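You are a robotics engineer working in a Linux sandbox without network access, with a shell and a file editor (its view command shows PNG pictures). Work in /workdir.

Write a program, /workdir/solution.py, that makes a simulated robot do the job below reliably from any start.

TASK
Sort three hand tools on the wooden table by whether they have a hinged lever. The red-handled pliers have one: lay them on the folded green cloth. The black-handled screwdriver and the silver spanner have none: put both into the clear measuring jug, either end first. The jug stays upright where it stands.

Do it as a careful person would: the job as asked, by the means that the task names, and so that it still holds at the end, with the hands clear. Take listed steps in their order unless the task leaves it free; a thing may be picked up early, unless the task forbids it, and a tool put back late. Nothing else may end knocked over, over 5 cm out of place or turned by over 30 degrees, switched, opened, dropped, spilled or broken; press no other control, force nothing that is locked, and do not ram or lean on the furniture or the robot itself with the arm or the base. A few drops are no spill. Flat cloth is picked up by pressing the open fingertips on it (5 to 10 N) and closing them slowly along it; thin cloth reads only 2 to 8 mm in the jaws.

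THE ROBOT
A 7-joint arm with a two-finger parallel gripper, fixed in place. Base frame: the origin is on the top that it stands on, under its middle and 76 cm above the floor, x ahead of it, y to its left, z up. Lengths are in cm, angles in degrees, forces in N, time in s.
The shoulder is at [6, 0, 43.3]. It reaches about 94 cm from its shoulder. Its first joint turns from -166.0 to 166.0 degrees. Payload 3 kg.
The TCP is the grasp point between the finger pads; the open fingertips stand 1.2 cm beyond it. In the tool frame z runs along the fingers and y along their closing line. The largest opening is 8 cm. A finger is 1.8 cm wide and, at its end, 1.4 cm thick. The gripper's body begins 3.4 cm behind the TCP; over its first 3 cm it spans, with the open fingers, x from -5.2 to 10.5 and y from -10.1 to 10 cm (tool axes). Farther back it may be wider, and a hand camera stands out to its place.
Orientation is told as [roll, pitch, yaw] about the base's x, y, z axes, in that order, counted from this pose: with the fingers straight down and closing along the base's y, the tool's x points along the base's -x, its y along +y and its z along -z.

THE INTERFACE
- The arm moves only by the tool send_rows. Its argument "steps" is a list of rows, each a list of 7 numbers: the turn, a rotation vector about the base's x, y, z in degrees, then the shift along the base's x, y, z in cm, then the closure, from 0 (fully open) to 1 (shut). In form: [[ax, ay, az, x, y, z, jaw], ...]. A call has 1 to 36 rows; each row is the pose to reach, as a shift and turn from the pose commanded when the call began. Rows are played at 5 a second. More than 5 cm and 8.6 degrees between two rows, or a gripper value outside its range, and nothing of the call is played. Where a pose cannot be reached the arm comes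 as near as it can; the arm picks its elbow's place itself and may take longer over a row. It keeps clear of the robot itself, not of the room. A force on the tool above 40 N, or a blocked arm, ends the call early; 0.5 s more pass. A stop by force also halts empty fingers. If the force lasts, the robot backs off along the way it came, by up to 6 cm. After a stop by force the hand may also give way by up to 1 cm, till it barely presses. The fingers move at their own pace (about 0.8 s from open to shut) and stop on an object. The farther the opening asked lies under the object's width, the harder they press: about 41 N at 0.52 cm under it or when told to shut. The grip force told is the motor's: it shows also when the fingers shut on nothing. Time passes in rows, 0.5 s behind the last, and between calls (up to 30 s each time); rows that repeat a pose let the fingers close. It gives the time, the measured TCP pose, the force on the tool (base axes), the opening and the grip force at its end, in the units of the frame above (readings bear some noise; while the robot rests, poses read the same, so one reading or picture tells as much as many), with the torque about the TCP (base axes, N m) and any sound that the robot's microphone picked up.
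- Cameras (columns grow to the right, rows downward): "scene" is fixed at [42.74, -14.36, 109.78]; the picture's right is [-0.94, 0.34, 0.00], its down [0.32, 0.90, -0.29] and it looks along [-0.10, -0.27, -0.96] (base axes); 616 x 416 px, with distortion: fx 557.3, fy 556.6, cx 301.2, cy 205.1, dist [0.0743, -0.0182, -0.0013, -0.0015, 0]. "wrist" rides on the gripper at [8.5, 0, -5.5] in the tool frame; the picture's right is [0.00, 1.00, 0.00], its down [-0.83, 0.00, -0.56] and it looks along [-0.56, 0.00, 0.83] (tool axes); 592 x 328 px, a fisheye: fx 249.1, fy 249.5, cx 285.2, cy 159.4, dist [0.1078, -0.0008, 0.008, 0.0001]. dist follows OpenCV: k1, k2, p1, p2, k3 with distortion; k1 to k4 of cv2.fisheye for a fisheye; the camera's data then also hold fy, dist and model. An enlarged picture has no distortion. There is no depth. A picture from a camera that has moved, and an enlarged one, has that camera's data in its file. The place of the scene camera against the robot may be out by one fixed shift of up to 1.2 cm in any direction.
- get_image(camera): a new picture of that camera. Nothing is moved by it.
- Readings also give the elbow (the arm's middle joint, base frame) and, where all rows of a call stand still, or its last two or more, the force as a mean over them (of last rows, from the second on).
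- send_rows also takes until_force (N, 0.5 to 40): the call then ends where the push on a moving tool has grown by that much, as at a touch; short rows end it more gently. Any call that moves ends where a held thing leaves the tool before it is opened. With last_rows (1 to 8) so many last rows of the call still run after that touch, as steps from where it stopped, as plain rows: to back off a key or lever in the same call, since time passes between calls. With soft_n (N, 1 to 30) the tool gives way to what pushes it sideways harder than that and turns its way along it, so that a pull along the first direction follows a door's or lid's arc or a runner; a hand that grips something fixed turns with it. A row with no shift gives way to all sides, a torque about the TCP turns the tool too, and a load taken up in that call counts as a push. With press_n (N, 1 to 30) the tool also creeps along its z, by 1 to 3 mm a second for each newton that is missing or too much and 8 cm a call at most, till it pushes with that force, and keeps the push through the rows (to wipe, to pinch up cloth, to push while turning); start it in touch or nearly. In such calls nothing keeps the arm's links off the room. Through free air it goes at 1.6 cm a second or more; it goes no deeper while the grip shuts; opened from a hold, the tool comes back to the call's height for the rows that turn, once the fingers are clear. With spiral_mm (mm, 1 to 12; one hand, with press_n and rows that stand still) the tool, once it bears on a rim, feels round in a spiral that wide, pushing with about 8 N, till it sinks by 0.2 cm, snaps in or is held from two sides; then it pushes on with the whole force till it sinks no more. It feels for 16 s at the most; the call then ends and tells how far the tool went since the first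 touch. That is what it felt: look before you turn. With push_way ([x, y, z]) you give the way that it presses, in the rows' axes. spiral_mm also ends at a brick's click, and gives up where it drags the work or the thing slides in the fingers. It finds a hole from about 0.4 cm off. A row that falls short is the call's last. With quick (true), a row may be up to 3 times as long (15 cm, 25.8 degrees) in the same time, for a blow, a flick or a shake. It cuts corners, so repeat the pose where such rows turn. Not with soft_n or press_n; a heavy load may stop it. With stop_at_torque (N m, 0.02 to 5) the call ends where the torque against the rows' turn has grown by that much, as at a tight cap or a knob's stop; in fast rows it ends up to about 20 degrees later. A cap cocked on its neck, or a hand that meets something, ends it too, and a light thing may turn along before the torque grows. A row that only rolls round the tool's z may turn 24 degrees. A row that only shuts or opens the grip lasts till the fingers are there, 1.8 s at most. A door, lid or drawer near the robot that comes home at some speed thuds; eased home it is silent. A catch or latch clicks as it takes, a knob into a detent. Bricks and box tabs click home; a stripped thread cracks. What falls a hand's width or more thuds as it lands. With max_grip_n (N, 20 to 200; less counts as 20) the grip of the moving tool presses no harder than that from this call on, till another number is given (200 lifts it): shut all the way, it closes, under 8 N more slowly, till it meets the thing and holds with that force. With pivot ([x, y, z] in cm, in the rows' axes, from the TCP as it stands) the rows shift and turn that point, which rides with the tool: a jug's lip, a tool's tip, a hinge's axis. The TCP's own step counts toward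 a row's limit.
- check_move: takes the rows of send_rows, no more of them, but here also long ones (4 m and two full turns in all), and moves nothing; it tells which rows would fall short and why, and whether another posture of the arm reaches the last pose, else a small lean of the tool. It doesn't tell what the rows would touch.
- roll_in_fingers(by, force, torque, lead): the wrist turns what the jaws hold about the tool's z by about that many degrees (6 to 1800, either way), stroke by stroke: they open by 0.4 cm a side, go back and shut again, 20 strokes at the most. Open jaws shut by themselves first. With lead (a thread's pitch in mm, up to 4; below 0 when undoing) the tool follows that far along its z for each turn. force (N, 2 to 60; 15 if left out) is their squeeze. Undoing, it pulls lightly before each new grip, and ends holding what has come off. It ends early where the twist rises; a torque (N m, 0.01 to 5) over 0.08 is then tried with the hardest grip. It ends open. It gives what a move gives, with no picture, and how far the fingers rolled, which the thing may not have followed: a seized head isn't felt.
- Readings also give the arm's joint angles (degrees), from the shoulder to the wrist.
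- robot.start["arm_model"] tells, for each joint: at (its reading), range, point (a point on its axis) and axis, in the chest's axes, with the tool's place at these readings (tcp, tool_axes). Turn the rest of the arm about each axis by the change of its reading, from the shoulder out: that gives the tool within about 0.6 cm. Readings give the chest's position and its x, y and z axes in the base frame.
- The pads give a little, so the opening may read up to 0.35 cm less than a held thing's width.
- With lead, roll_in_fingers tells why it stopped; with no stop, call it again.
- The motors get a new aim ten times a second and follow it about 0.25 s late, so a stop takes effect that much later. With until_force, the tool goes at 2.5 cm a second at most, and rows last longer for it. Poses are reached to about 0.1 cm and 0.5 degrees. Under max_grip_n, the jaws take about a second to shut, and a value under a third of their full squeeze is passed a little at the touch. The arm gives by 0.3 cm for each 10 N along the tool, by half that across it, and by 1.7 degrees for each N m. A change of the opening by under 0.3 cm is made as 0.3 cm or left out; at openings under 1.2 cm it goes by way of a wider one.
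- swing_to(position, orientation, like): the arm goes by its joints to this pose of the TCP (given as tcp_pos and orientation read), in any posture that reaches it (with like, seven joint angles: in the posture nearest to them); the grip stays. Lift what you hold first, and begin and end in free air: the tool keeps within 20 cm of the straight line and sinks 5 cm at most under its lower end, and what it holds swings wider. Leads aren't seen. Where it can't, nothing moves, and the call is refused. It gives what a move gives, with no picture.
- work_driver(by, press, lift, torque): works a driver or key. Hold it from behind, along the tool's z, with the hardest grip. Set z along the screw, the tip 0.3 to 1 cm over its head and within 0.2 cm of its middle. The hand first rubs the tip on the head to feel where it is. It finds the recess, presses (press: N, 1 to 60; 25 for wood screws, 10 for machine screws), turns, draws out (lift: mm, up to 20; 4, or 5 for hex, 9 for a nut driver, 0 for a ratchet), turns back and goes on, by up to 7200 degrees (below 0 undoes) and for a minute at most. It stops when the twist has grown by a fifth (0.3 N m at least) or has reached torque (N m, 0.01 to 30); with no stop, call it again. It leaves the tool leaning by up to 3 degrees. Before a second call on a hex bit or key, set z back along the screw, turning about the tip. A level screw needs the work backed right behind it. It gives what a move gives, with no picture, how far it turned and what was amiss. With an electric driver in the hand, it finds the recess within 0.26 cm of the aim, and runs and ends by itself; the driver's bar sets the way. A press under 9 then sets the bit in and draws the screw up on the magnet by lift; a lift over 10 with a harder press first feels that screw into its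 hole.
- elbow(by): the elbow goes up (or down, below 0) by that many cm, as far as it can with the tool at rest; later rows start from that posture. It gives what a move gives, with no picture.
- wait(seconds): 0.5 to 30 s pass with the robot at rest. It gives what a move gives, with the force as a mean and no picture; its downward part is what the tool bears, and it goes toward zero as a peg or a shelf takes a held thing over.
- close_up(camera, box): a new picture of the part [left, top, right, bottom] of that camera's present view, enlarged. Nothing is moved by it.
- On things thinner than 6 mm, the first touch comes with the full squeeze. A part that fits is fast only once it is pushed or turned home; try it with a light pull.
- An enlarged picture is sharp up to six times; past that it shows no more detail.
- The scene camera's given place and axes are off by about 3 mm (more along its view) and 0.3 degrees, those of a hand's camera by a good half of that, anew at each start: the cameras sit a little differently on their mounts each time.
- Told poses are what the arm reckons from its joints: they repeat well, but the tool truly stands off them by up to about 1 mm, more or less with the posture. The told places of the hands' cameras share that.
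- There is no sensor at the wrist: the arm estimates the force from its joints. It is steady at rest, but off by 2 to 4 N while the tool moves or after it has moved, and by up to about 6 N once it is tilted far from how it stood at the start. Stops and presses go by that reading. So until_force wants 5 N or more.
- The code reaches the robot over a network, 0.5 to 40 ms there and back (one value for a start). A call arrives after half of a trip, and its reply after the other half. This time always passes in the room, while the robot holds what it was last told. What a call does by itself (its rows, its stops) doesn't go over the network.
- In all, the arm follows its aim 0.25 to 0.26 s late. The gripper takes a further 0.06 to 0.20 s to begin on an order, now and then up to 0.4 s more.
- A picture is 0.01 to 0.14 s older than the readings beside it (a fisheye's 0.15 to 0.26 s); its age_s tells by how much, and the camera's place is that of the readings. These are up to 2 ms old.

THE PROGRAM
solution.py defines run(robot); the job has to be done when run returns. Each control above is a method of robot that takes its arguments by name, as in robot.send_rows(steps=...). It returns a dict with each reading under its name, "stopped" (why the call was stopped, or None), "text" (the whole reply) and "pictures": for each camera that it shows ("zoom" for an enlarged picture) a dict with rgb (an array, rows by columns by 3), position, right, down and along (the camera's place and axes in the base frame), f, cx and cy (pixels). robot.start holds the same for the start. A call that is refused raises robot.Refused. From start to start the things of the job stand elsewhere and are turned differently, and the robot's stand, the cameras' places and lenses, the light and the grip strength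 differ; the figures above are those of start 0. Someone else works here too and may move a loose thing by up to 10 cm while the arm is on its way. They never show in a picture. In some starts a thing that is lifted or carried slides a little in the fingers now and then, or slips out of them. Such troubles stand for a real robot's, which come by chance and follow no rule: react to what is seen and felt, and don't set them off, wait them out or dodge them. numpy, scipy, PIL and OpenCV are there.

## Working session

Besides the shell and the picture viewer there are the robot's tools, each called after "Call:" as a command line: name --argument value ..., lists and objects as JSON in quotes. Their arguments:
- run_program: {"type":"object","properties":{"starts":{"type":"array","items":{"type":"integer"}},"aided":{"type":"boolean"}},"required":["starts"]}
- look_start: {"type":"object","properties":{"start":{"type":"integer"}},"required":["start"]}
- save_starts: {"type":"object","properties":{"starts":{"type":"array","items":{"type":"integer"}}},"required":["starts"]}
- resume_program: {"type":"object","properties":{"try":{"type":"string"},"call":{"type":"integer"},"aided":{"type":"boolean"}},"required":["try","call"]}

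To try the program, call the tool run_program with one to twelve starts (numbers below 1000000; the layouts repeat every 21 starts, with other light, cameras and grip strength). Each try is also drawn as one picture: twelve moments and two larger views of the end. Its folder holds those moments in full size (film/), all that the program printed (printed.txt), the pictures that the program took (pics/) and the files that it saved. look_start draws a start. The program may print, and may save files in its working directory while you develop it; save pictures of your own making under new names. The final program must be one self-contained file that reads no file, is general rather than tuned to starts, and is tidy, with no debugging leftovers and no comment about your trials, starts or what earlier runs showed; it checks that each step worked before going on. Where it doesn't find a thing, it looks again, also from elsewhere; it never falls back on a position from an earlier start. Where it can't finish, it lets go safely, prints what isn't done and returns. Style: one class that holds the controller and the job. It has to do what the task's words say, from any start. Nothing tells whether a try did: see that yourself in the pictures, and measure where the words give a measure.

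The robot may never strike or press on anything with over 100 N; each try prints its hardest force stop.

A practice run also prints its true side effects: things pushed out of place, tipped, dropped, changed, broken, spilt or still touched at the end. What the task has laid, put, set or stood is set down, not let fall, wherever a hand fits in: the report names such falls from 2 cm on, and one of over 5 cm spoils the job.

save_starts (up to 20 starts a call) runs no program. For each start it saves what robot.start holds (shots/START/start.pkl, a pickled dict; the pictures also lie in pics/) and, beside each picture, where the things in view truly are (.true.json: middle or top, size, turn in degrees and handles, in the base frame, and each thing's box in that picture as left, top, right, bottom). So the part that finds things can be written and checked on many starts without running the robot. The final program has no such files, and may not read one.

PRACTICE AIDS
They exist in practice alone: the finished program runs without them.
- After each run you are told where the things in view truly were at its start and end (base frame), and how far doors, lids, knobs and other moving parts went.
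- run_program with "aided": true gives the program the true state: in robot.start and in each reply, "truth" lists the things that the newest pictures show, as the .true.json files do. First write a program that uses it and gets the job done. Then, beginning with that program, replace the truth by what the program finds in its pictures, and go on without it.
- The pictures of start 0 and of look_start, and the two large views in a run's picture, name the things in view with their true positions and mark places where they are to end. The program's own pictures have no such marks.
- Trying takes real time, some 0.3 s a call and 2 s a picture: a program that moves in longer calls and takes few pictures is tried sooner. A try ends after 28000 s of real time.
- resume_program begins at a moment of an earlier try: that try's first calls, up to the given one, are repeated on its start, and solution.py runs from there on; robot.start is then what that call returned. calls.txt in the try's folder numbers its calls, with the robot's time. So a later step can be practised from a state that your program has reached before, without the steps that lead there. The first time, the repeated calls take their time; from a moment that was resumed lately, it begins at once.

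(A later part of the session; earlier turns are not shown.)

View /workdir/dev/v.png

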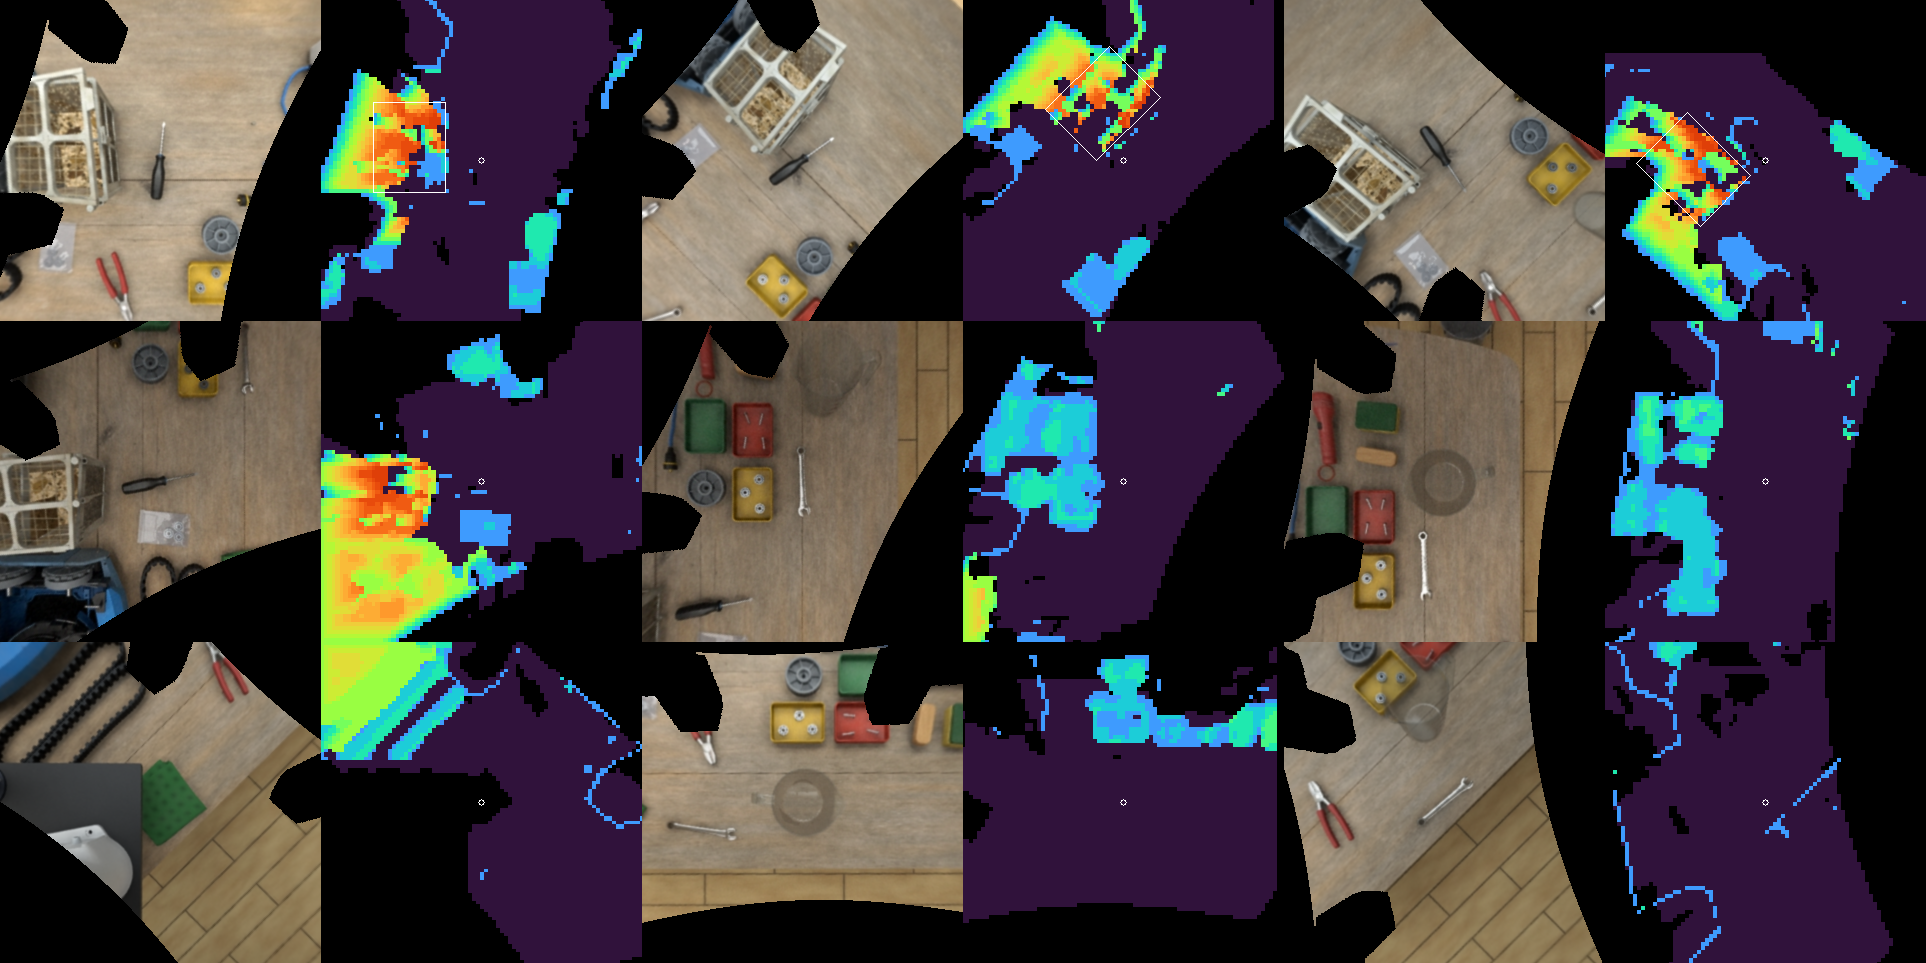

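```bash
cd /workdir; ls; ls dev dev/src; cat dev/build.sh; cat dev/src/10_head.py
```

```text
dev
pics
runs
shots
solution.py
start0
dev:
build.sh
common.py
load.py
m0.png
m12.png
m18.png
m6.png
montage.py
p_collect.py
p_reach.py
probe_lib.py
src
t_al.py
t_map.py
t_stereo.py
v.png
v2.png

dev/src:
10_head.py
20_vision.py
30_class.py
#!/bin/bash
cd /workdir; cat dev/src/*.py "$@" > solution.py; python3 -m py_compile solution.py && wc -l solution.py; rm -rf __pycache__
"""Lay the pliers on the green cloth; put the spanner and the screwdriver into the jug.

Lengths are in cm and angles in degrees. A thing's pose is (x, y, yaw) on the table, a hand pose
is a position and a rotation matrix whose columns are the tool's axes, all in the base frame.
"""
import itertools

import cv2
import numpy as np
from scipy import ndimage
from scipy.spatial.transform import Rotation

UP = np.array([0.0, 0.0, 1.0])
FINGERS_DOWN = np.diag([-1.0, 1.0, -1.0])
MAX_OPENING = 8.0

# The hand as boxes (low corner, high corner) in the tool frame; fingers from their pad's face.
HAND_BOXES = [((-2.1, -10.2, -10.5), (2.1, 10.2, -3.4)), ((-5.2, -1.7, -11.0), (-2.1, 1.7, -4.6)),
              ((7.5, -1.5, -8.4), (10.7, 1.5, -4.8)), ((2.1, -0.6, -10.0), (7.5, 0.6, -7.0)),
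              ((-4.5, -4.5, -18.0), (4.5, 4.5, -10.5)), ((0.0, -9.0, -15.5), (8.5, 0.0, -11.0))]
FINGER_BOXES = [((-0.9, 0.0, -0.8), (0.9, 1.4, 1.2)), ((-1.05, 0.4, -3.4), (1.05, 2.6, -0.8))]
# The robot's stand (plate, post) as boxes in the base frame.
STAND_BOXES = [((-20.0, -13.2, 6.0), (15.2, 21.7, 10.0)), ((-19.0, 13.0, 10.0), (-13.0, 19.0, 150.0))]

JUG_HEIGHT, JUG_RIM, JUG_FOOT, JUG_FLOOR = 14.5, 5.95, 5.0, 0.4
JUG_SPOUT, JUG_HANDLE, JUG_HANDLE_TOP = 7.3, 10.1, 13.6
# Half length, half width and height of the things that lie flat.
SIZES = {"pliers": (8.6, 2.55, 1.6), "screwdriver": (9.45, 1.55, 2.75),
         "spanner": (8.65, 1.45, 0.9), "cloth": (8.05, 8.4, 2.1)}

# The grid on which the clutter is mapped: its low corner and its cells of 1 cm.
GRID_LOW, GRID_SHAPE = np.array([-30.0, -110.0, 0.0]), (150, 220, 48)


def unit(v):
    v = np.asarray(v, float)
    return v / (np.linalg.norm(v, axis=-1, keepdims=True) + 1e-12)


def heading(yaw):
    """The level unit vector(s) at a yaw."""
    a = np.radians(yaw)
    return np.stack([np.cos(a), np.sin(a), np.zeros_like(a)], -1)


def bearing(v):
    return np.degrees(np.arctan2(v[..., 1], v[..., 0]))


def wrap(angle, period=360.0):
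    return (angle + period / 2) % period - period / 2


def turn(axis, angle):
    """Rotation matrices about an axis, one for each angle."""
    vectors = np.radians(np.asarray(angle, float))[..., None] * np.asarray(axis, float)
    return Rotation.from_rotvec(vectors.reshape(-1, 3)).as_matrix().reshape(vectors.shape + (3,))


def aim(yaw, tilt):
    """Hand axes with the camera behind the fingers as seen along yaw, the fingers tilted ahead."""
    return turn(UP, yaw) @ turn([0, -1, 0], tilt) @ FINGERS_DOWN


def placed(points, position, axes):
    """Local points (m, 3) in the base frame, for any stack of frames."""
    return points @ np.swapaxes(axes, -1, -2) + np.asarray(position)[..., None, :]


def frame_of(pose):
    """Position and axes of poses (..., 3) on the table."""
    pose = np.asarray(pose, float)
    return pose * [1, 1, 0], turn(UP, pose[..., 2])


def combinations(*values):
    """One flat array for each list of values, so that every combination occurs once."""
    return [a.ravel() for a in np.meshgrid(*values, indexing="ij")]


def box_skin(low, high, spacing):
    ticks = [np.linspace(a, b, int(np.ceil((b - a) / spacing)) + 1) for a, b in zip(low, high)]
    points = np.stack(combinations(*ticks), -1)
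    return points[(np.isclose(points, low) | np.isclose(points, high)).any(1)]


def box_distance(points, low, high):
    beyond = np.maximum(np.subtract(low, points), np.subtract(points, high))
    return np.linalg.norm(np.maximum(beyond, 0), axis=-1) + np.minimum(beyond.max(-1), 0)


def hand_boxes(opening):
    boxes = list(HAND_BOXES)
    for (x0, y0, z0), (x1, y1, z1) in FINGER_BOXES:
        boxes.append(((x0, y0 + opening / 2, z0), (x1, y1 + opening / 2, z1)))
        boxes.append(((x0, -y1 - opening / 2, z0), (x1, -y0 - opening / 2, z1)))
    return boxes


def hand_points(opening, spacing=2.0):
    return np.vstack([box_skin(low, high, spacing) for low, high in hand_boxes(opening)])


def project(view, points):
    """Pixel places (..., 2) of points in a picture; far outside for those that it cannot show."""
    x, y, z = np.moveaxis((points - view["position"])
                          @ np.array([view["right"], view["down"], view["along"]]).T, -1, 0)
    k = view.get("dist")
    if view.get("model") == "fisheye":
        r = np.hypot(x, y) + 1e-9
        t = np.arctan2(r, z)
        gain = t * np.polyval([*k[3::-1], 1.0], t * t) / r
        a, b, shown = x * gain, y * gain, t < 1.0
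    else:
        a, b = x / np.maximum(z, 1e-3), y / np.maximum(z, 1e-3)
        r2 = a * a + b * b
        shown = r2 < 3.0
        if k is not None:
            r2 = np.minimum(r2, 3.0)
            gain = 1 + r2 * (k[0] + r2 * (k[1] + r2 * k[4]))
            a, b = (a * gain + 2 * k[2] * a * b + k[3] * (r2 + 2 * a * a),
                    b * gain + 2 * k[3] * a * b + k[2] * (r2 + 2 * b * b))
    pixels = np.stack([view["cx"] + view["f"] * a, view["cy"] + view.get("fy", view["f"]) * b], -1)
    return np.where(shown[..., None], pixels, -1000.0).astype(np.float32)
```

```bash
cd /workdir; cat dev/src/20_vision.py; cat dev/src/30_class.py
```

```text
def sample(image, pixels):
    """An image's values at pixel places (..., 2); NaN outside of it."""
    flat = pixels.reshape(-1, 2)
    rows = np.resize(flat, (len(flat) // 1024 + 1, 1024, 2))
    values = cv2.remap(image, rows, None, cv2.INTER_LINEAR, borderValue=(np.nan,) * 4)
    return values.reshape(-1, *image.shape[2:])[:len(flat)].reshape(pixels.shape[:-1] + image.shape[2:])


def table_grid(centre, reach, step):
    """Points on the table (rows along y, columns along x) within a square round a centre."""
    ticks = np.arange(-reach, reach + step / 2, step)
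    x, y = np.meshgrid(centre[0] + ticks, centre[1] + ticks)
    return np.stack([x, y, np.zeros_like(x)], -1)


def along_rays(view, ground, height):
    """Where the rays from a camera to points of the table's plane pass a height."""
    return ground + (view["position"] - ground) * (np.asarray(height)[..., None] / view["position"][2])


def surface_heights(views, ground, step):
    """The height at which each ray of the first view meets something, by a plane sweep.

    The floor reads as below zero; NaN stands where the views do not overlap.
    """
    levels = np.concatenate([[-76.0], np.arange(0, 0.6 * views[0]["position"][2])])
    window = int(2.2 / step) | 1
    first = sample(views[0]["colour"], project(views[0], ground))
    exposures = [np.nanmedian(sample(view["colour"], project(view, ground)) - first) for view in views[1:]]
    costs = []
    for level in levels:
        points = along_rays(views[0], ground, level)
        total, weight = 0.0, 0.0
        for view, exposure in zip(views[1:], exposures):
            change = sample(view["colour"], project(view, points)) - first - exposure
            shown = np.isfinite(change[..., 0]).astype(np.float32)
            change = np.nan_to_num(change).astype(np.float32)
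            drift = np.clip(cv2.blur(change, (2 * window + 1,) * 2), -0.08, 0.08)
            total = total + np.minimum(np.abs(change - drift).mean(-1), 0.25) * shown
            weight = weight + shown
        share = cv2.blur(weight, (window, window))
        near = cv2.blur(total, (window, window)) / (share + 1e-6)
        wide = cv2.blur(total, (3 * window,) * 2) / (cv2.blur(weight, (3 * window,) * 2) + 1e-6)
        costs.append(np.where(share > 0.8, (near + 0.25 * wide + 0.006) * (1.4 - 0.2 * share), np.nan))
    costs = np.array(costs)
    known = np.isfinite(costs[1])
    handicap = np.where(levels < 0, 1.15, 1 + 0.06 * np.minimum(levels, 4) + 0.015 * levels)
    heights = levels[(np.nan_to_num(costs, nan=9.0) * handicap[:, None, None]).argmin(0)]
    return np.where(known, ndimage.median_filter(heights, window), np.nan)


def tones(colour):
    """Log colours as brightness, red against green, and green against blue."""
    return colour @ np.array([[0.3, 1, 0], [0.5, -1, 1], [0.2, 0, -1]], np.float32)


def wood_tone(tone):
    """The commonest of the greyish-brown tones among those given: that of the table."""
    tone = tone[np.isfinite(tone).all(-1)]
    tone = tone[(np.abs(tone[:, 1] - 0.12) < 0.2) & (np.abs(tone[:, 2] - 0.13) < 0.2)]
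    return np.median(tone, axis=0) if len(tone) else np.array([4.9, 0.12, 0.15], np.float32)


def wooden(tone, table):
    """Where a picture shows the table, whose tone is given, or the yellower floor."""
    light, red, yellow = np.moveaxis(cv2.GaussianBlur(tone, (0, 0), 1.0) - table, -1, 0)
    mask = ((light > -0.4) & (light < 0.4) & (yellow > -0.075) & (yellow < 0.5)
            & (np.abs(red - 0.25 * np.maximum(yellow, 0)) < 0.075))
    other = cv2.morphologyEx(np.uint8(~mask), cv2.MORPH_OPEN, np.ones((3, 3)))
    return cv2.morphologyEx(other, cv2.MORPH_CLOSE, np.ones((11, 11))) == 0


class ToolSorter:
    """The controller and the job."""

    def __init__(self, robot):
        self.robot = robot
        self.reading = robot.start
        self.position, self.axes = self.measured_pose()
        self.opening = MAX_OPENING
        model = robot.start["arm_model"]
        self.model = {key: np.array(value, float) for key, value in model.items()}
        self.shoulder = self.model["point"][0] + robot.start["chest position"]
        self.low_limits, self.high_limits = (self.model["range"] + [8, -8]).T.copy()
        self.low_limits[[1, 3, 5]] = -50, 33, 3
        self.camera_place = (robot.start["pictures"]["wrist"]["position"] - self.position) @ self.axes
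        self.things = {}
        self.held = None
        self.seen_free = np.zeros(GRID_SHAPE, bool)
        self.seen_blocked = np.zeros(GRID_SHAPE, bool)
        self.clutter_distance = np.full(GRID_SHAPE, 50.0, np.float32)

    # ------------------------------------------------------------------ the arm's kinematics

    def forward(self, joints):
        """For postures (n, 7): the TCP, the hand's axes, and a point and the axis of each joint."""
        axes = np.tile(np.eye(3), (len(joints), 1, 1))
        shift = np.tile(np.array(self.robot.start["chest position"], float), (len(joints), 1))
        pivots, directions = [], []
        for point, axis, change in zip(self.model["point"], unit(self.model["axis"]),
                                       (joints - self.model["at"]).T):
            pivots.append(axes @ point + shift)
            directions.append(axes @ axis)
            axes = axes @ turn(axis, change)
            shift = pivots[-1] - axes @ point
        hand = Rotation.from_matrix(self.model["tool_axes"].T).as_matrix()
        return axes @ self.model["tcp"] + shift, axes @ hand, np.stack(pivots, 1), np.stack(directions, 1)

    def refine(self, joints, position, axes, rounds=40):
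        """Postures near the given ones for these hand poses, and whether each reaches its pose."""
        joints = np.clip(joints, self.low_limits, self.high_limits)
        for done in range(rounds + 1):
            tcp, hand, pivots, directions = self.forward(joints)
            twist = Rotation.from_matrix(axes @ hand.swapaxes(1, 2)).as_rotvec()
            error = np.hstack([position - tcp, 25 * twist])
            size = np.linalg.norm(error, axis=1, keepdims=True)
            if done == rounds:
                return joints, size[:, 0] < 0.1
            error *= np.minimum(1, 12 / (size + 1e-9))
            jacobian = np.concatenate([np.cross(directions, tcp[:, None] - pivots), 25 * directions], 2)
            wish = np.zeros_like(joints)
            if done < rounds - 10:
                wish[:, 2] = -0.2 * np.radians(joints[:, 2])
            free = np.ones_like(joints)
            for _ in range(2):
                usable = jacobian * free[..., None]
                rest = error - np.einsum("nj,nji->ni", wish, usable)
                weights = np.linalg.solve(usable.swapaxes(1, 2) @ usable + 2 * np.eye(6), rest[..., None])
                step = np.degrees(wish * free + (usable @ weights)[..., 0])
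                free *= ~((joints <= self.low_limits) & (step < 0) | (joints >= self.high_limits) & (step > 0))
            joints = np.clip(joints + step, self.low_limits, self.high_limits)

    def postures(self, position, axes, near):
        """The best posture for each hand pose and its cost (infinite where there is none).

        A posture costs more the farther it lies from the posture `near`, the more its elbow is
        swung aside and the closer it comes to a joint's limit.
        """
        count = len(position)
        wrists = (-100, 0, 100)
        position, axes = np.tile(position, (len(wrists), 1)), np.tile(axes, (len(wrists), 1, 1))
        offset = position - 21 * axes[:, :, 2] - self.shoulder
        stretch = np.clip(np.hypot(offset[:, 0], offset[:, 1]), 20, 72)
        joints = np.zeros((len(position), 7))
        joints[:, 0], joints[:, 4], joints[:, 5] = bearing(offset), np.repeat(wrists, count), 55
        joints[:, 1], joints[:, 3] = 1.3 * stretch - 35, 190 - 1.6 * stretch
        roll = self.forward(joints)[1].swapaxes(1, 2) @ axes
        roll = np.degrees(np.arctan2(roll[:, 1, 0] - roll[:, 0, 1], roll[:, 0, 0] + roll[:, 1, 1]))
        middle = self.model["range"][6].mean()
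        joints[:, 6] = middle + wrap(roll - middle)
        joints, reached = self.refine(joints, position, axes)
        slack = np.minimum(joints - self.low_limits, self.high_limits - joints)
        travel = np.abs(joints - np.tile(np.broadcast_to(near, (count, 7)), (len(wrists), 1)))
        cost = (travel.sum(1) / 400 + (joints[:, 2] / 45) ** 2 + np.maximum(0, 1 - joints[:, 5] / 25)
                + 0.6 * (np.maximum(0, 1 - slack / 12) ** 2).sum(1))
        cost[~reached | (self.arm_clearance(joints) < 1.0)] = np.inf
        best = cost.reshape(-1, count).argmin(0) * count + np.arange(count)
        return joints[best], cost[best]

    # ------------------------------------------------------------------ room to move

    def thing_distance(self, name, points):
        """Distance of points from a thing; the jug counts as solid, with its handle all round."""
        position, axes = frame_of(self.things[name])
        local = (points - position) @ axes
        if name == "jug":
            section = np.stack([np.hypot(local[..., 0], local[..., 1]), local[..., 2]], -1)
            return box_distance(section, (-JUG_HANDLE, -5), (JUG_HANDLE, JUG_HEIGHT))
        length, width, height = SIZES[name]
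        return box_distance(local, (-length, -width, -5), (length, width, height))

    def clearance(self, points, ignore=()):
        """Distance of points from the clutter, the stand and the known things; not from the table."""
        cells = np.moveaxis(points - GRID_LOW, -1, 0)
        distance = ndimage.map_coordinates(self.clutter_distance, cells, order=1, mode="nearest")
        for low, high in STAND_BOXES:
            distance = np.minimum(distance, box_distance(points, low, high))
        for name in self.things:
            if name not in ignore:
                distance = np.minimum(distance, self.thing_distance(name, points))
        return distance

    def arm_clearance(self, joints):
        """How far the elbow, forearm and wrist stay from everything, the robot's column included."""
        tcp, hand, pivots, _ = self.forward(joints)
        elbow, wrist, along = pivots[:, 3], pivots[:, 4], hand[:, :, 2]
        centres = np.stack([elbow + (wrist - elbow) * part for part in (0, 0.3, 0.6, 0.8, 1)]
                           + [tcp - along * back for back in (14, 21, 27)], 1)
        distance = np.minimum(self.clearance(centres), centres[..., 2])
        column = centres[:, 3:] - self.shoulder
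        column[..., 2] = np.maximum(column[..., 2], 0)
        distance[:, 3:] = np.minimum(distance[:, 3:], np.linalg.norm(column, axis=-1) - 10)
        return (distance - [9, 8, 8, 8, 7, 5, 5.5, 5.5]).min(1)

    # ------------------------------------------------------------------ moving

    @property
    def joints(self):
        return np.array(self.reading["joint angles"], float)

    def measured_pose(self):
        turned = Rotation.from_euler("xyz", self.reading["orientation"], degrees=True).as_matrix()
        return np.array(self.reading["tcp_pos"], float), turned @ FINGERS_DOWN

    def rows(self, positions, axes):
        turns = Rotation.from_matrix(axes @ self.axes.T).as_rotvec(degrees=True)
        closure = np.full(len(turns), 1 - self.opening / MAX_OPENING)
        return np.column_stack([turns, positions - self.position, closure]).tolist()

    def follow(self, positions, axes, pace=4.0, **options):
        """Go through hand poses at `pace` cm a row, starting and ending softly; True on arrival."""
        positions = np.vstack([self.position, positions])
        turns = Rotation.from_matrix(np.concatenate([self.axes[None], np.reshape(axes, (-1, 3, 3))]))
        steps = (turns[1:] * turns[:-1].inv()).as_rotvec()
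        lengths = np.maximum(np.linalg.norm(np.diff(positions, axis=0), axis=1),
                             32 * np.linalg.norm(steps, axis=1)) + 1e-6
        marks = np.concatenate([[0], np.cumsum(lengths)])
        for begin, end in itertools.pairwise(np.linspace(0, marks[-1], int(marks[-1] / pace / 22) + 2)):
            count = int(np.ceil((end - begin) / pace)) + 2
            speeds = np.minimum(np.minimum(np.arange(count), np.arange(count)[::-1]) + 1, 2.5)
            parts = np.append(np.cumsum(speeds) / speeds.sum(), [1.0, 1.0])
            place = np.interp(begin + parts * (end - begin), marks, np.arange(len(marks)))
            leg = np.minimum(place.astype(int), len(steps) - 1)
            part = (place - leg)[:, None]
            way = positions[leg] * (1 - part) + positions[leg + 1] * part
            way_axes = (Rotation.from_rotvec(steps[leg] * part) * turns[leg]).as_matrix()
            self.reading = self.robot.send_rows(steps=self.rows(way, way_axes), **options)
            position, hand = self.measured_pose()
            turned = Rotation.from_matrix(hand @ way_axes[-1].T).magnitude()
            if self.reading["stopped"] or np.linalg.norm(position - way[-1]) > 0.6 or turned > 0.04:
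                self.position, self.axes = position, hand
                return False
            self.position, self.axes = way[-1], way_axes[-1]
        return True

    def shift(self, by, pace=3.0, **options):
        return self.follow(self.position + by, self.axes, pace, **options)

    def set_opening(self, opening):
        """Move the fingers and wait for them; gives the gap that is left."""
        self.opening = opening
        self.reading = self.robot.send_rows(steps=self.rows(self.position[None], self.axes[None]) * 6)
        return self.reading["finger_gap"]

    def body_points(self):
        """Points on the hand and on what it holds, in the tool frame."""
        points = hand_points(self.reading["finger_gap"], 3.0)
        if self.held:
            name, position, axes = self.held
            length, width, height = SIZES[name]
            skin = box_skin((-length, -width, 0), (length, width, height), 2.0)
            points = np.vstack([points, placed(skin, position, axes)])
        return points

    def routes(self, position, axes, goal):
        """Ways to a hand pose with the posture `goal`, each raised over what stands in it.

        The hand turns as it would if the joints went evenly. Its TCP goes straight, which keeps it
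        over the table, or else round the robot as the joints take it.
        """
        parts = np.linspace(0, 1, 41)[:, None]
        joints = self.joints + (goal - self.joints) * parts
        if abs(goal[4] - self.joints[4]) > 40:
            # The wrist is kept bent while the forearm rolls; stretched, it could flip either way.
            joints[:, 4] = np.interp(parts[:, 0], [0.12, 0.88], joints[[0, -1], 4])
            joints[:, 5] = np.maximum(joints[:, 5], np.interp(parts[:, 0], [0, 0.15, 0.85, 1],
                                                              [joints[0, 5], 40, 40, joints[-1, 5]]))
        arc, way_axes = self.forward(joints)[:2]
        arc += (self.position - arc[0]) * (1 - parts) + (position - arc[-1]) * parts
        way_axes[0], way_axes[-1] = self.axes, axes
        body = self.body_points()
        for bend in (0.0, 0.5, 1.0):
            way = arc * bend + (self.position + (position - self.position) * parts) * (1 - bend)
            points = placed(body, way, way_axes)
            lifts = np.arange(0, 42, 2.0)
            room = np.array([np.minimum(self.clearance(points + UP * lift), points[..., 2] + lift - 3).min(1)
                             for lift in lifts])
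            wanted = np.minimum(4.0, np.minimum(room[0, 0] + 30 * parts, room[0, -1] + 30 * (1 - parts)))
            lift = lifts[(room >= wanted.T - 0.1).argmax(0)]
            lift = (lift * np.maximum(0, 1 - (4 * (parts - parts.T)) ** 2)).max(1)
            way = np.vstack([way + lift[:, None] * UP, position])
            way_axes_all = np.concatenate([way_axes, axes[None]])
            tracked, reached = self.refine(np.vstack([joints, goal]), way, way_axes_all, 15)
            if bend == 1.0 or (reached[3:].all() and self.arm_clearance(tracked[3:]).min() > 0):
                yield way, way_axes_all

    def playable(self, positions, axes):
        """Whether the robot says that it can follow these hand poses from where it is."""
        picks = np.unique(np.linspace(0, len(positions) - 1, 30).round().astype(int))
        try:
            answer = self.robot.check_move(steps=self.rows(positions[picks], axes[picks]))
        except self.robot.Refused:
            return False
        return not answer["text"].startswith("would fall short")

    def travel(self, position, axes, goal, then=None):
        """Go through free air to a hand pose; from there the TCP must be able to go on to `then`."""
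        for way, way_axes in self.routes(position, axes, goal):
            trial = (way, way_axes) if then is None else (np.vstack([way, then]), np.concatenate([way_axes, axes[None]]))
            if self.playable(*trial):
                return self.follow(way, way_axes, 2.8 if self.held else 4.0)
        return False

    def travel_to_best(self, positions, axes, costs, then=None):
        """Go to the cheapest hand pose that can be reached; gives its index, or None."""
        joints, posture_costs = self.postures(positions, axes, self.joints)
        costs = costs + posture_costs
        for index in np.argsort(costs)[:8]:
            if np.isfinite(costs[index]) and self.travel(positions[index], axes[index], joints[index],
                                                         None if then is None else then[index]):
                return index
        return None

    # ------------------------------------------------------------------ looking

    def picture(self, camera):
        if camera == "wrist":
            self.reading = self.robot.wait(seconds=0.5)
        return self.develop(self.robot.get_image(camera=camera)["pictures"][camera], camera)

    def develop(self, picture, camera):
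        """A picture with its log colours and tones added, blank where the hand covers it."""
        view = dict(picture)
        colour = cv2.GaussianBlur(np.log(view["rgb"].astype(np.float32) + 12), (0, 0), 0.6)
        if camera == "wrist":
            covered = np.zeros(colour.shape[:2], np.uint8)
            for low, high in hand_boxes(self.reading["finger_gap"]):
                pixels = project(view, placed(box_skin(low, high, 0.5), *self.measured_pose()))
                pixels = pixels[pixels[:, 0] > -1000]
                if len(pixels) and high[0] < 2.5:
                    cv2.fillConvexPoly(covered, cv2.convexHull(pixels.astype(np.int32)), 1)
            colour[cv2.dilate(covered, np.ones((9, 9))) > 0] = np.nan
        view["colour"], view["tone"] = colour, tones(colour)
        return view

    def hover_over(self, target, distance=48.0):
        """Bring the wrist camera over a point, looking down at it past the fingers."""
        outward = bearing(target - self.shoulder)
        slants, yaws = combinations([0, 12, 24, 36], np.arange(-180, 180, 30))
        axes = turn(heading(outward - 90), slants) @ aim(outward + yaws, -26.0)
        sight = axes @ (turn([0, -1, 0], 26.0) @ UP)
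        positions = target - distance * sight - axes @ self.camera_place
        room = self.clearance(placed(self.body_points(), positions, axes)).min(1)
        return self.travel_to_best(positions, axes, np.where(room > 4, slants / 25, np.inf)) is not None

    def stereo_pictures(self):
        """Three wrist pictures from the corners of a level triangle."""
        views = [self.picture("wrist")]
        outward = bearing(self.position - self.shoulder)
        if np.linalg.norm((self.position - self.shoulder)[:2]) > 50:
            outward += 180
        for yaw in (outward + 35, outward - 90):
            self.shift(heading(yaw) * 11, pace=4.0)
            views.append(self.picture("wrist"))
        return views

    def map_clutter(self, views, centre, reach=45.0, step=0.25):
        """Add what three wrist pictures show of the heights round a centre to the clutter map."""
        first = views[0]
        ground = table_grid(centre, reach, step)
        pixels = project(first, ground)
        heights = surface_heights(views, ground, step)
        woods = []
        for view in views:
            table = wood_tone(sample(view["tone"], project(view, table_grid(centre, 15, 0.5))))
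            woods.append(wooden(view["tone"], table).astype(np.float32))
        wood = sample(woods[0], pixels) > 0.5
        coarse = ground[::4, ::4]
        rays = along_rays(first, coarse, np.arange(0.5, 30)[:, None, None])
        modelled = np.min([self.thing_distance(name, rays) for name in self.things]
                          + [box_distance(rays, *STAND_BOXES[0]),
                             np.linalg.norm((rays - self.shoulder)[..., :2], axis=-1) - 12], axis=(0, 1)) < 0.8
        modelled = cv2.resize(np.uint8(modelled), heights.shape, interpolation=cv2.INTER_NEAREST) > 0
        solid = ~wood & ~modelled & np.isfinite(heights)
        # Thin and see-through parts match badly, so a tall reading spreads over all that hangs on it.
        tall = ndimage.grey_opening(np.where(solid & (heights > 5), heights, 0), 5)
        for _ in range(int(6 / step)):
            tall = np.where(tall > 0, tall, ndimage.grey_dilation(tall, 5) * solid)
        level = np.where(heights > 5, 3.0 * solid, np.maximum(heights, 0) + 0.7 * solid)
        level = np.where(modelled, np.nan, np.maximum(level, tall)).astype(np.float32)

        low = np.maximum(np.append(np.round(centre[:2] - reach), 0) - GRID_LOW, 0).astype(int)
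        part = np.s_[low[0]:low[0] + int(2 * reach), low[1]:low[1] + int(2 * reach), :34]
        cells = np.moveaxis(np.indices(GRID_SHAPE)[(slice(None), *part)], 0, -1) + GRID_LOW
        feet = first["position"] + (cells - first["position"]) * (
            first["position"][2] / np.maximum(first["position"][2] - cells[..., 2:], 1))
        surface = sample(level, ((feet - ground[0, 0])[..., :2] / step).astype(np.float32))
        self.seen_blocked[part] |= cells[..., 2] < surface - 0.3
        self.seen_free[part] |= cells[..., 2] > surface + 4.0 * (surface > 0.3) - 0.3
        for view, mask in zip(views, woods):
            mask = np.where(np.isfinite(view["tone"][..., 0]), mask, 0).astype(np.float32)
            self.seen_free[part] |= (sample(mask, project(view, cells)) > 0.99) & (cells[..., 2] > 4)
        occupied = self.seen_blocked & ~self.seen_free
        if occupied.any():
            self.clutter_distance = ndimage.distance_transform_edt(~occupied).astype(np.float32) - 0.5
```

```bash
cd /workdir; cat dev/common.py dev/load.py dev/p_collect.py dev/t_map.py; ls runs; ls shots | head -50; ls shots/0
```

```text
import pickle, json, numpy as np, cv2
NAMES={'pliers':'pliers','folded cleaning cloth':'cloth','cross-head screwdriver':'screwdriver','measuring jug':'jug','spanner':'spanner'}
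def start(i): return pickle.load(open(f'/workdir/shots/{i}/start.pkl','rb'))
def truth(i):
    T={}
    for c in('scene','wrist'):
        for t in json.load(open(f'/workdir/shots/{i}/pics/000_{c}.true.json'))['things']:
            if t['name'] in NAMES: T.setdefault(NAMES[t['name']],t)
    return T
from scipy.spatial.transform import Rotation as Ro
DOWN=np.diag([-1.,1,-1])
def rot(o): return Ro.from_euler('xyz',o,degrees=True).as_matrix()@DOWN
def project(c,X):
    d=np.asarray(X,float)-c['position'];x=d@c['right'];y=d@c['down'];z=d@c['along']
    m=c.get('model');k=c.get('dist')
    if m=='fisheye':
        r=np.hypot(x,y)+1e-9;t=np.arctan2(r,z);t2=t*t;s=t*(1+t2*(k[0]+t2*(k[1]+t2*(k[2]+t2*k[3]))))/r;a,b=x*s,y*s
    else:
        a,b=x/z,y/z
        if k is not None:
            r2=a*a+b*b;g=1+r2*(k[0]+r2*(k[1]+r2*k[4]));a,b=a*g+2*k[2]*a*b+k[3]*(r2+2*a*a),b*g+k[2]*(r2+2*b*b)+2*k[3]*a*b
    return np.stack([c['cx']+c['f']*a,c['cy']+c.get('fy',c['f'])*b],-1)
def rect(c,o,eu,ev,ur,vr,ppc,grid=True):
    u=np.arange(ur[0],ur[1],1/ppc);v=np.arange(vr[0],vr[1],1/ppc)
    X=np.asarray(o)+u[None,:,None]*np.asarray(eu)+v[:,None,None]*np.asarray(ev)
    m=project(c,X).astype(np.float32);im=cv2.remap(c['rgb'],m[...,0],m[...,1],cv2.INTER_CUBIC)
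    if grid:
        g=im.copy()
        for a in range(int(np.ceil(ur[0])),int(ur[1])+1):
            x=int((a-ur[0])*ppc);cv2.line(g,(x,0),(x,9999),(0,255,255) if a%5==0 else (0,120,255),1)
            if a%2==0:cv2.putText(im,str(a),(x+1,10),0,.35,(255,255,0))
        for a in range(int(np.ceil(vr[0])),int(vr[1])+1):
            x=int((a-vr[0])*ppc);cv2.line(g,(0,x),(9999,x),(0,255,255) if a%5==0 else (0,120,255),1)
            if a%2==0:cv2.putText(im,str(a),(0,x-1),0,.35,(255,255,0))
        im=cv2.addWeighted(im,.72,g,.28,0)
    return im
def tile(ims,cols,path='/workdir/dev/v.png'):
    h=max(i.shape[0] for i in ims);w=max(i.shape[1] for i in ims);rows=-(-len(ims)//cols)
    m=np.zeros((h*rows,w*cols,3),np.uint8)
    for k,i in enumerate(ims):
        if i.ndim==2:i=np.dstack([i]*3)
        m[k//cols*h:k//cols*h+i.shape[0],k%cols*w:k%cols*w+i.shape[1]]=i
    cv2.imwrite(path,m[...,::-1])
def pic(e): return list(e['pictures'].values())[0]
import glob,types,sys
from common import *
src=''.join(open(f).read() for f in sorted(glob.glob('/workdir/dev/src/*.py')))
S=types.ModuleType('S');exec(compile(src,'src','exec'),S.__dict__)
class FakeRobot:
    class Refused(Exception): pass
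    def __init__(s,i): s.start=start(i%21 if i>=40 else i)
def true_pose(n,t):
    c=np.array(t['centre']);a=np.radians(t['yaw']);u=np.array([np.cos(a),np.sin(a)]);v=np.array([-u[1],u[0]])
    return np.r_[c[:2]+{'jug':-1.4*u,'pliers':.8*v}.get(n,0),t['yaw']]
def dev_wrist(s,v,gap=8):
    A=np.c_[v['right'],v['down'],v['along']];B=np.c_[[0,1,0],[-.827,0,-.562],[-.562,0,.827]];R=Ro.from_matrix(A@B.T).as_matrix();p=v['position']-R@[8.5,0,-5.5]
    s.reading=dict(s.reading,tcp_pos=p,orientation=Ro.from_matrix(R@DOWN).as_euler('xyz',degrees=True),finger_gap=gap)
    return s.develop(v,'wrist')
def log(run,pat='*'): return pickle.load(open(sorted(glob.glob(f'/workdir/runs/{pat}_start{run}/log.pkl'))[-1],'rb'))

def run(robot):
    import pickle
    NAMES={'pliers':'pliers','folded cleaning cloth':'cloth','cross-head screwdriver':'screwdriver','measuring jug':'jug','spanner':'spanner'}
    s=ToolSorter(robot);T={NAMES[t['name']]:t for t in robot.start['truth'] if t['name'] in NAMES};out={'T':T,'scene':dict(robot.start['pictures']['scene'])}
    c=out['scene']
    for n,t in T.items():
        px=project(c,np.array(t['centre']));h=c['f']*14/np.linalg.norm(c['position']-t['centre'])
        out['z'+n]=dict(robot.close_up(camera='scene',box=[int(max(0,px[0]-h)),int(max(0,px[1]-h)),int(min(616,px[0]+h)),int(min(416,px[1]+h))])['pictures']['zoom'])
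    s.shift(UP*(48-s.position[2]))
    for n in ('cloth','pliers','jug','spanner','screwdriver'):
        ok=s.hover_over(np.array(T[n]['centre'])*[1,1,0]);q=s.joints
        out[n]=s.stereo_pictures();out['q'+n]=q
        if not ok: print('no hover',n)
    out['truth_end']=s.reading['truth']
    pickle.dump(out,open('log.pkl','wb'))
from load import *
import time
ims=[]
for run,n in [a.split(':') for a in sys.argv[1:]]:
    L=log(run);s=S.ToolSorter(FakeRobot(int(run)));s.things={k:true_pose(k,t) for k,t in L['T'].items()}
    V=[dev_wrist(s,v) for v in L[n]];c=s.things[n]
    t=time.time();s.map_clutter(V,c);print(time.time()-t)
    occ=s.seen_blocked&~s.seen_free;H=(occ*(np.arange(48)+1)).max(-1).T.astype(np.float32);K=(s.seen_blocked|s.seen_free)[...,12].T
    G=S.table_grid(c,40,.25);ix=((G-S.GRID_LOW)[...,:2]).astype(np.float32)
    H=cv2.remap(H,ix,None,cv2.INTER_NEAREST);K=cv2.remap(K.astype(np.uint8),ix,None,cv2.INTER_NEAREST)
    im=np.nan_to_num(np.exp(S.sample(V[0]['colour'],S.project(V[0],G)))-12).clip(0,255).astype(np.uint8)
    h=cv2.applyColorMap((np.sqrt(H.clip(0,25)/25)*255).astype(np.uint8),cv2.COLORMAP_TURBO)[...,::-1].copy();h[(K==0)&(H==0)]=0
    for t in L['truth_end']:
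        if t['name']=='filter basket':
            b=S.placed(np.array([[9,11.2,0],[9,-11.2,0],[-9,-11.2,0],[-9,11.2,0]]),*S.frame_of([*t['centre'][:2],t['yaw']]))
            cv2.polylines(h,[((b-G[0,0])[:,:2]*4).astype(np.int32)],True,(255,255,255))
    cv2.circle(h,(160,160),3,(255,255,255));ims+=[im[::-1],h[::-1]]
tile(ims,6)
003_start0
004_start0
005_start0
006_start0
006_start21
007_start9
008_start15
008_start2
008_start20
008_start4
0
1
10
11
12
13
14
15
16
17
18
19
2
20
21
22
23
24
25
26
27
28
29
3
30
31
32
33
34
35
36
37
38
39
4
5
6
7
8
9
pics
start.pkl
```

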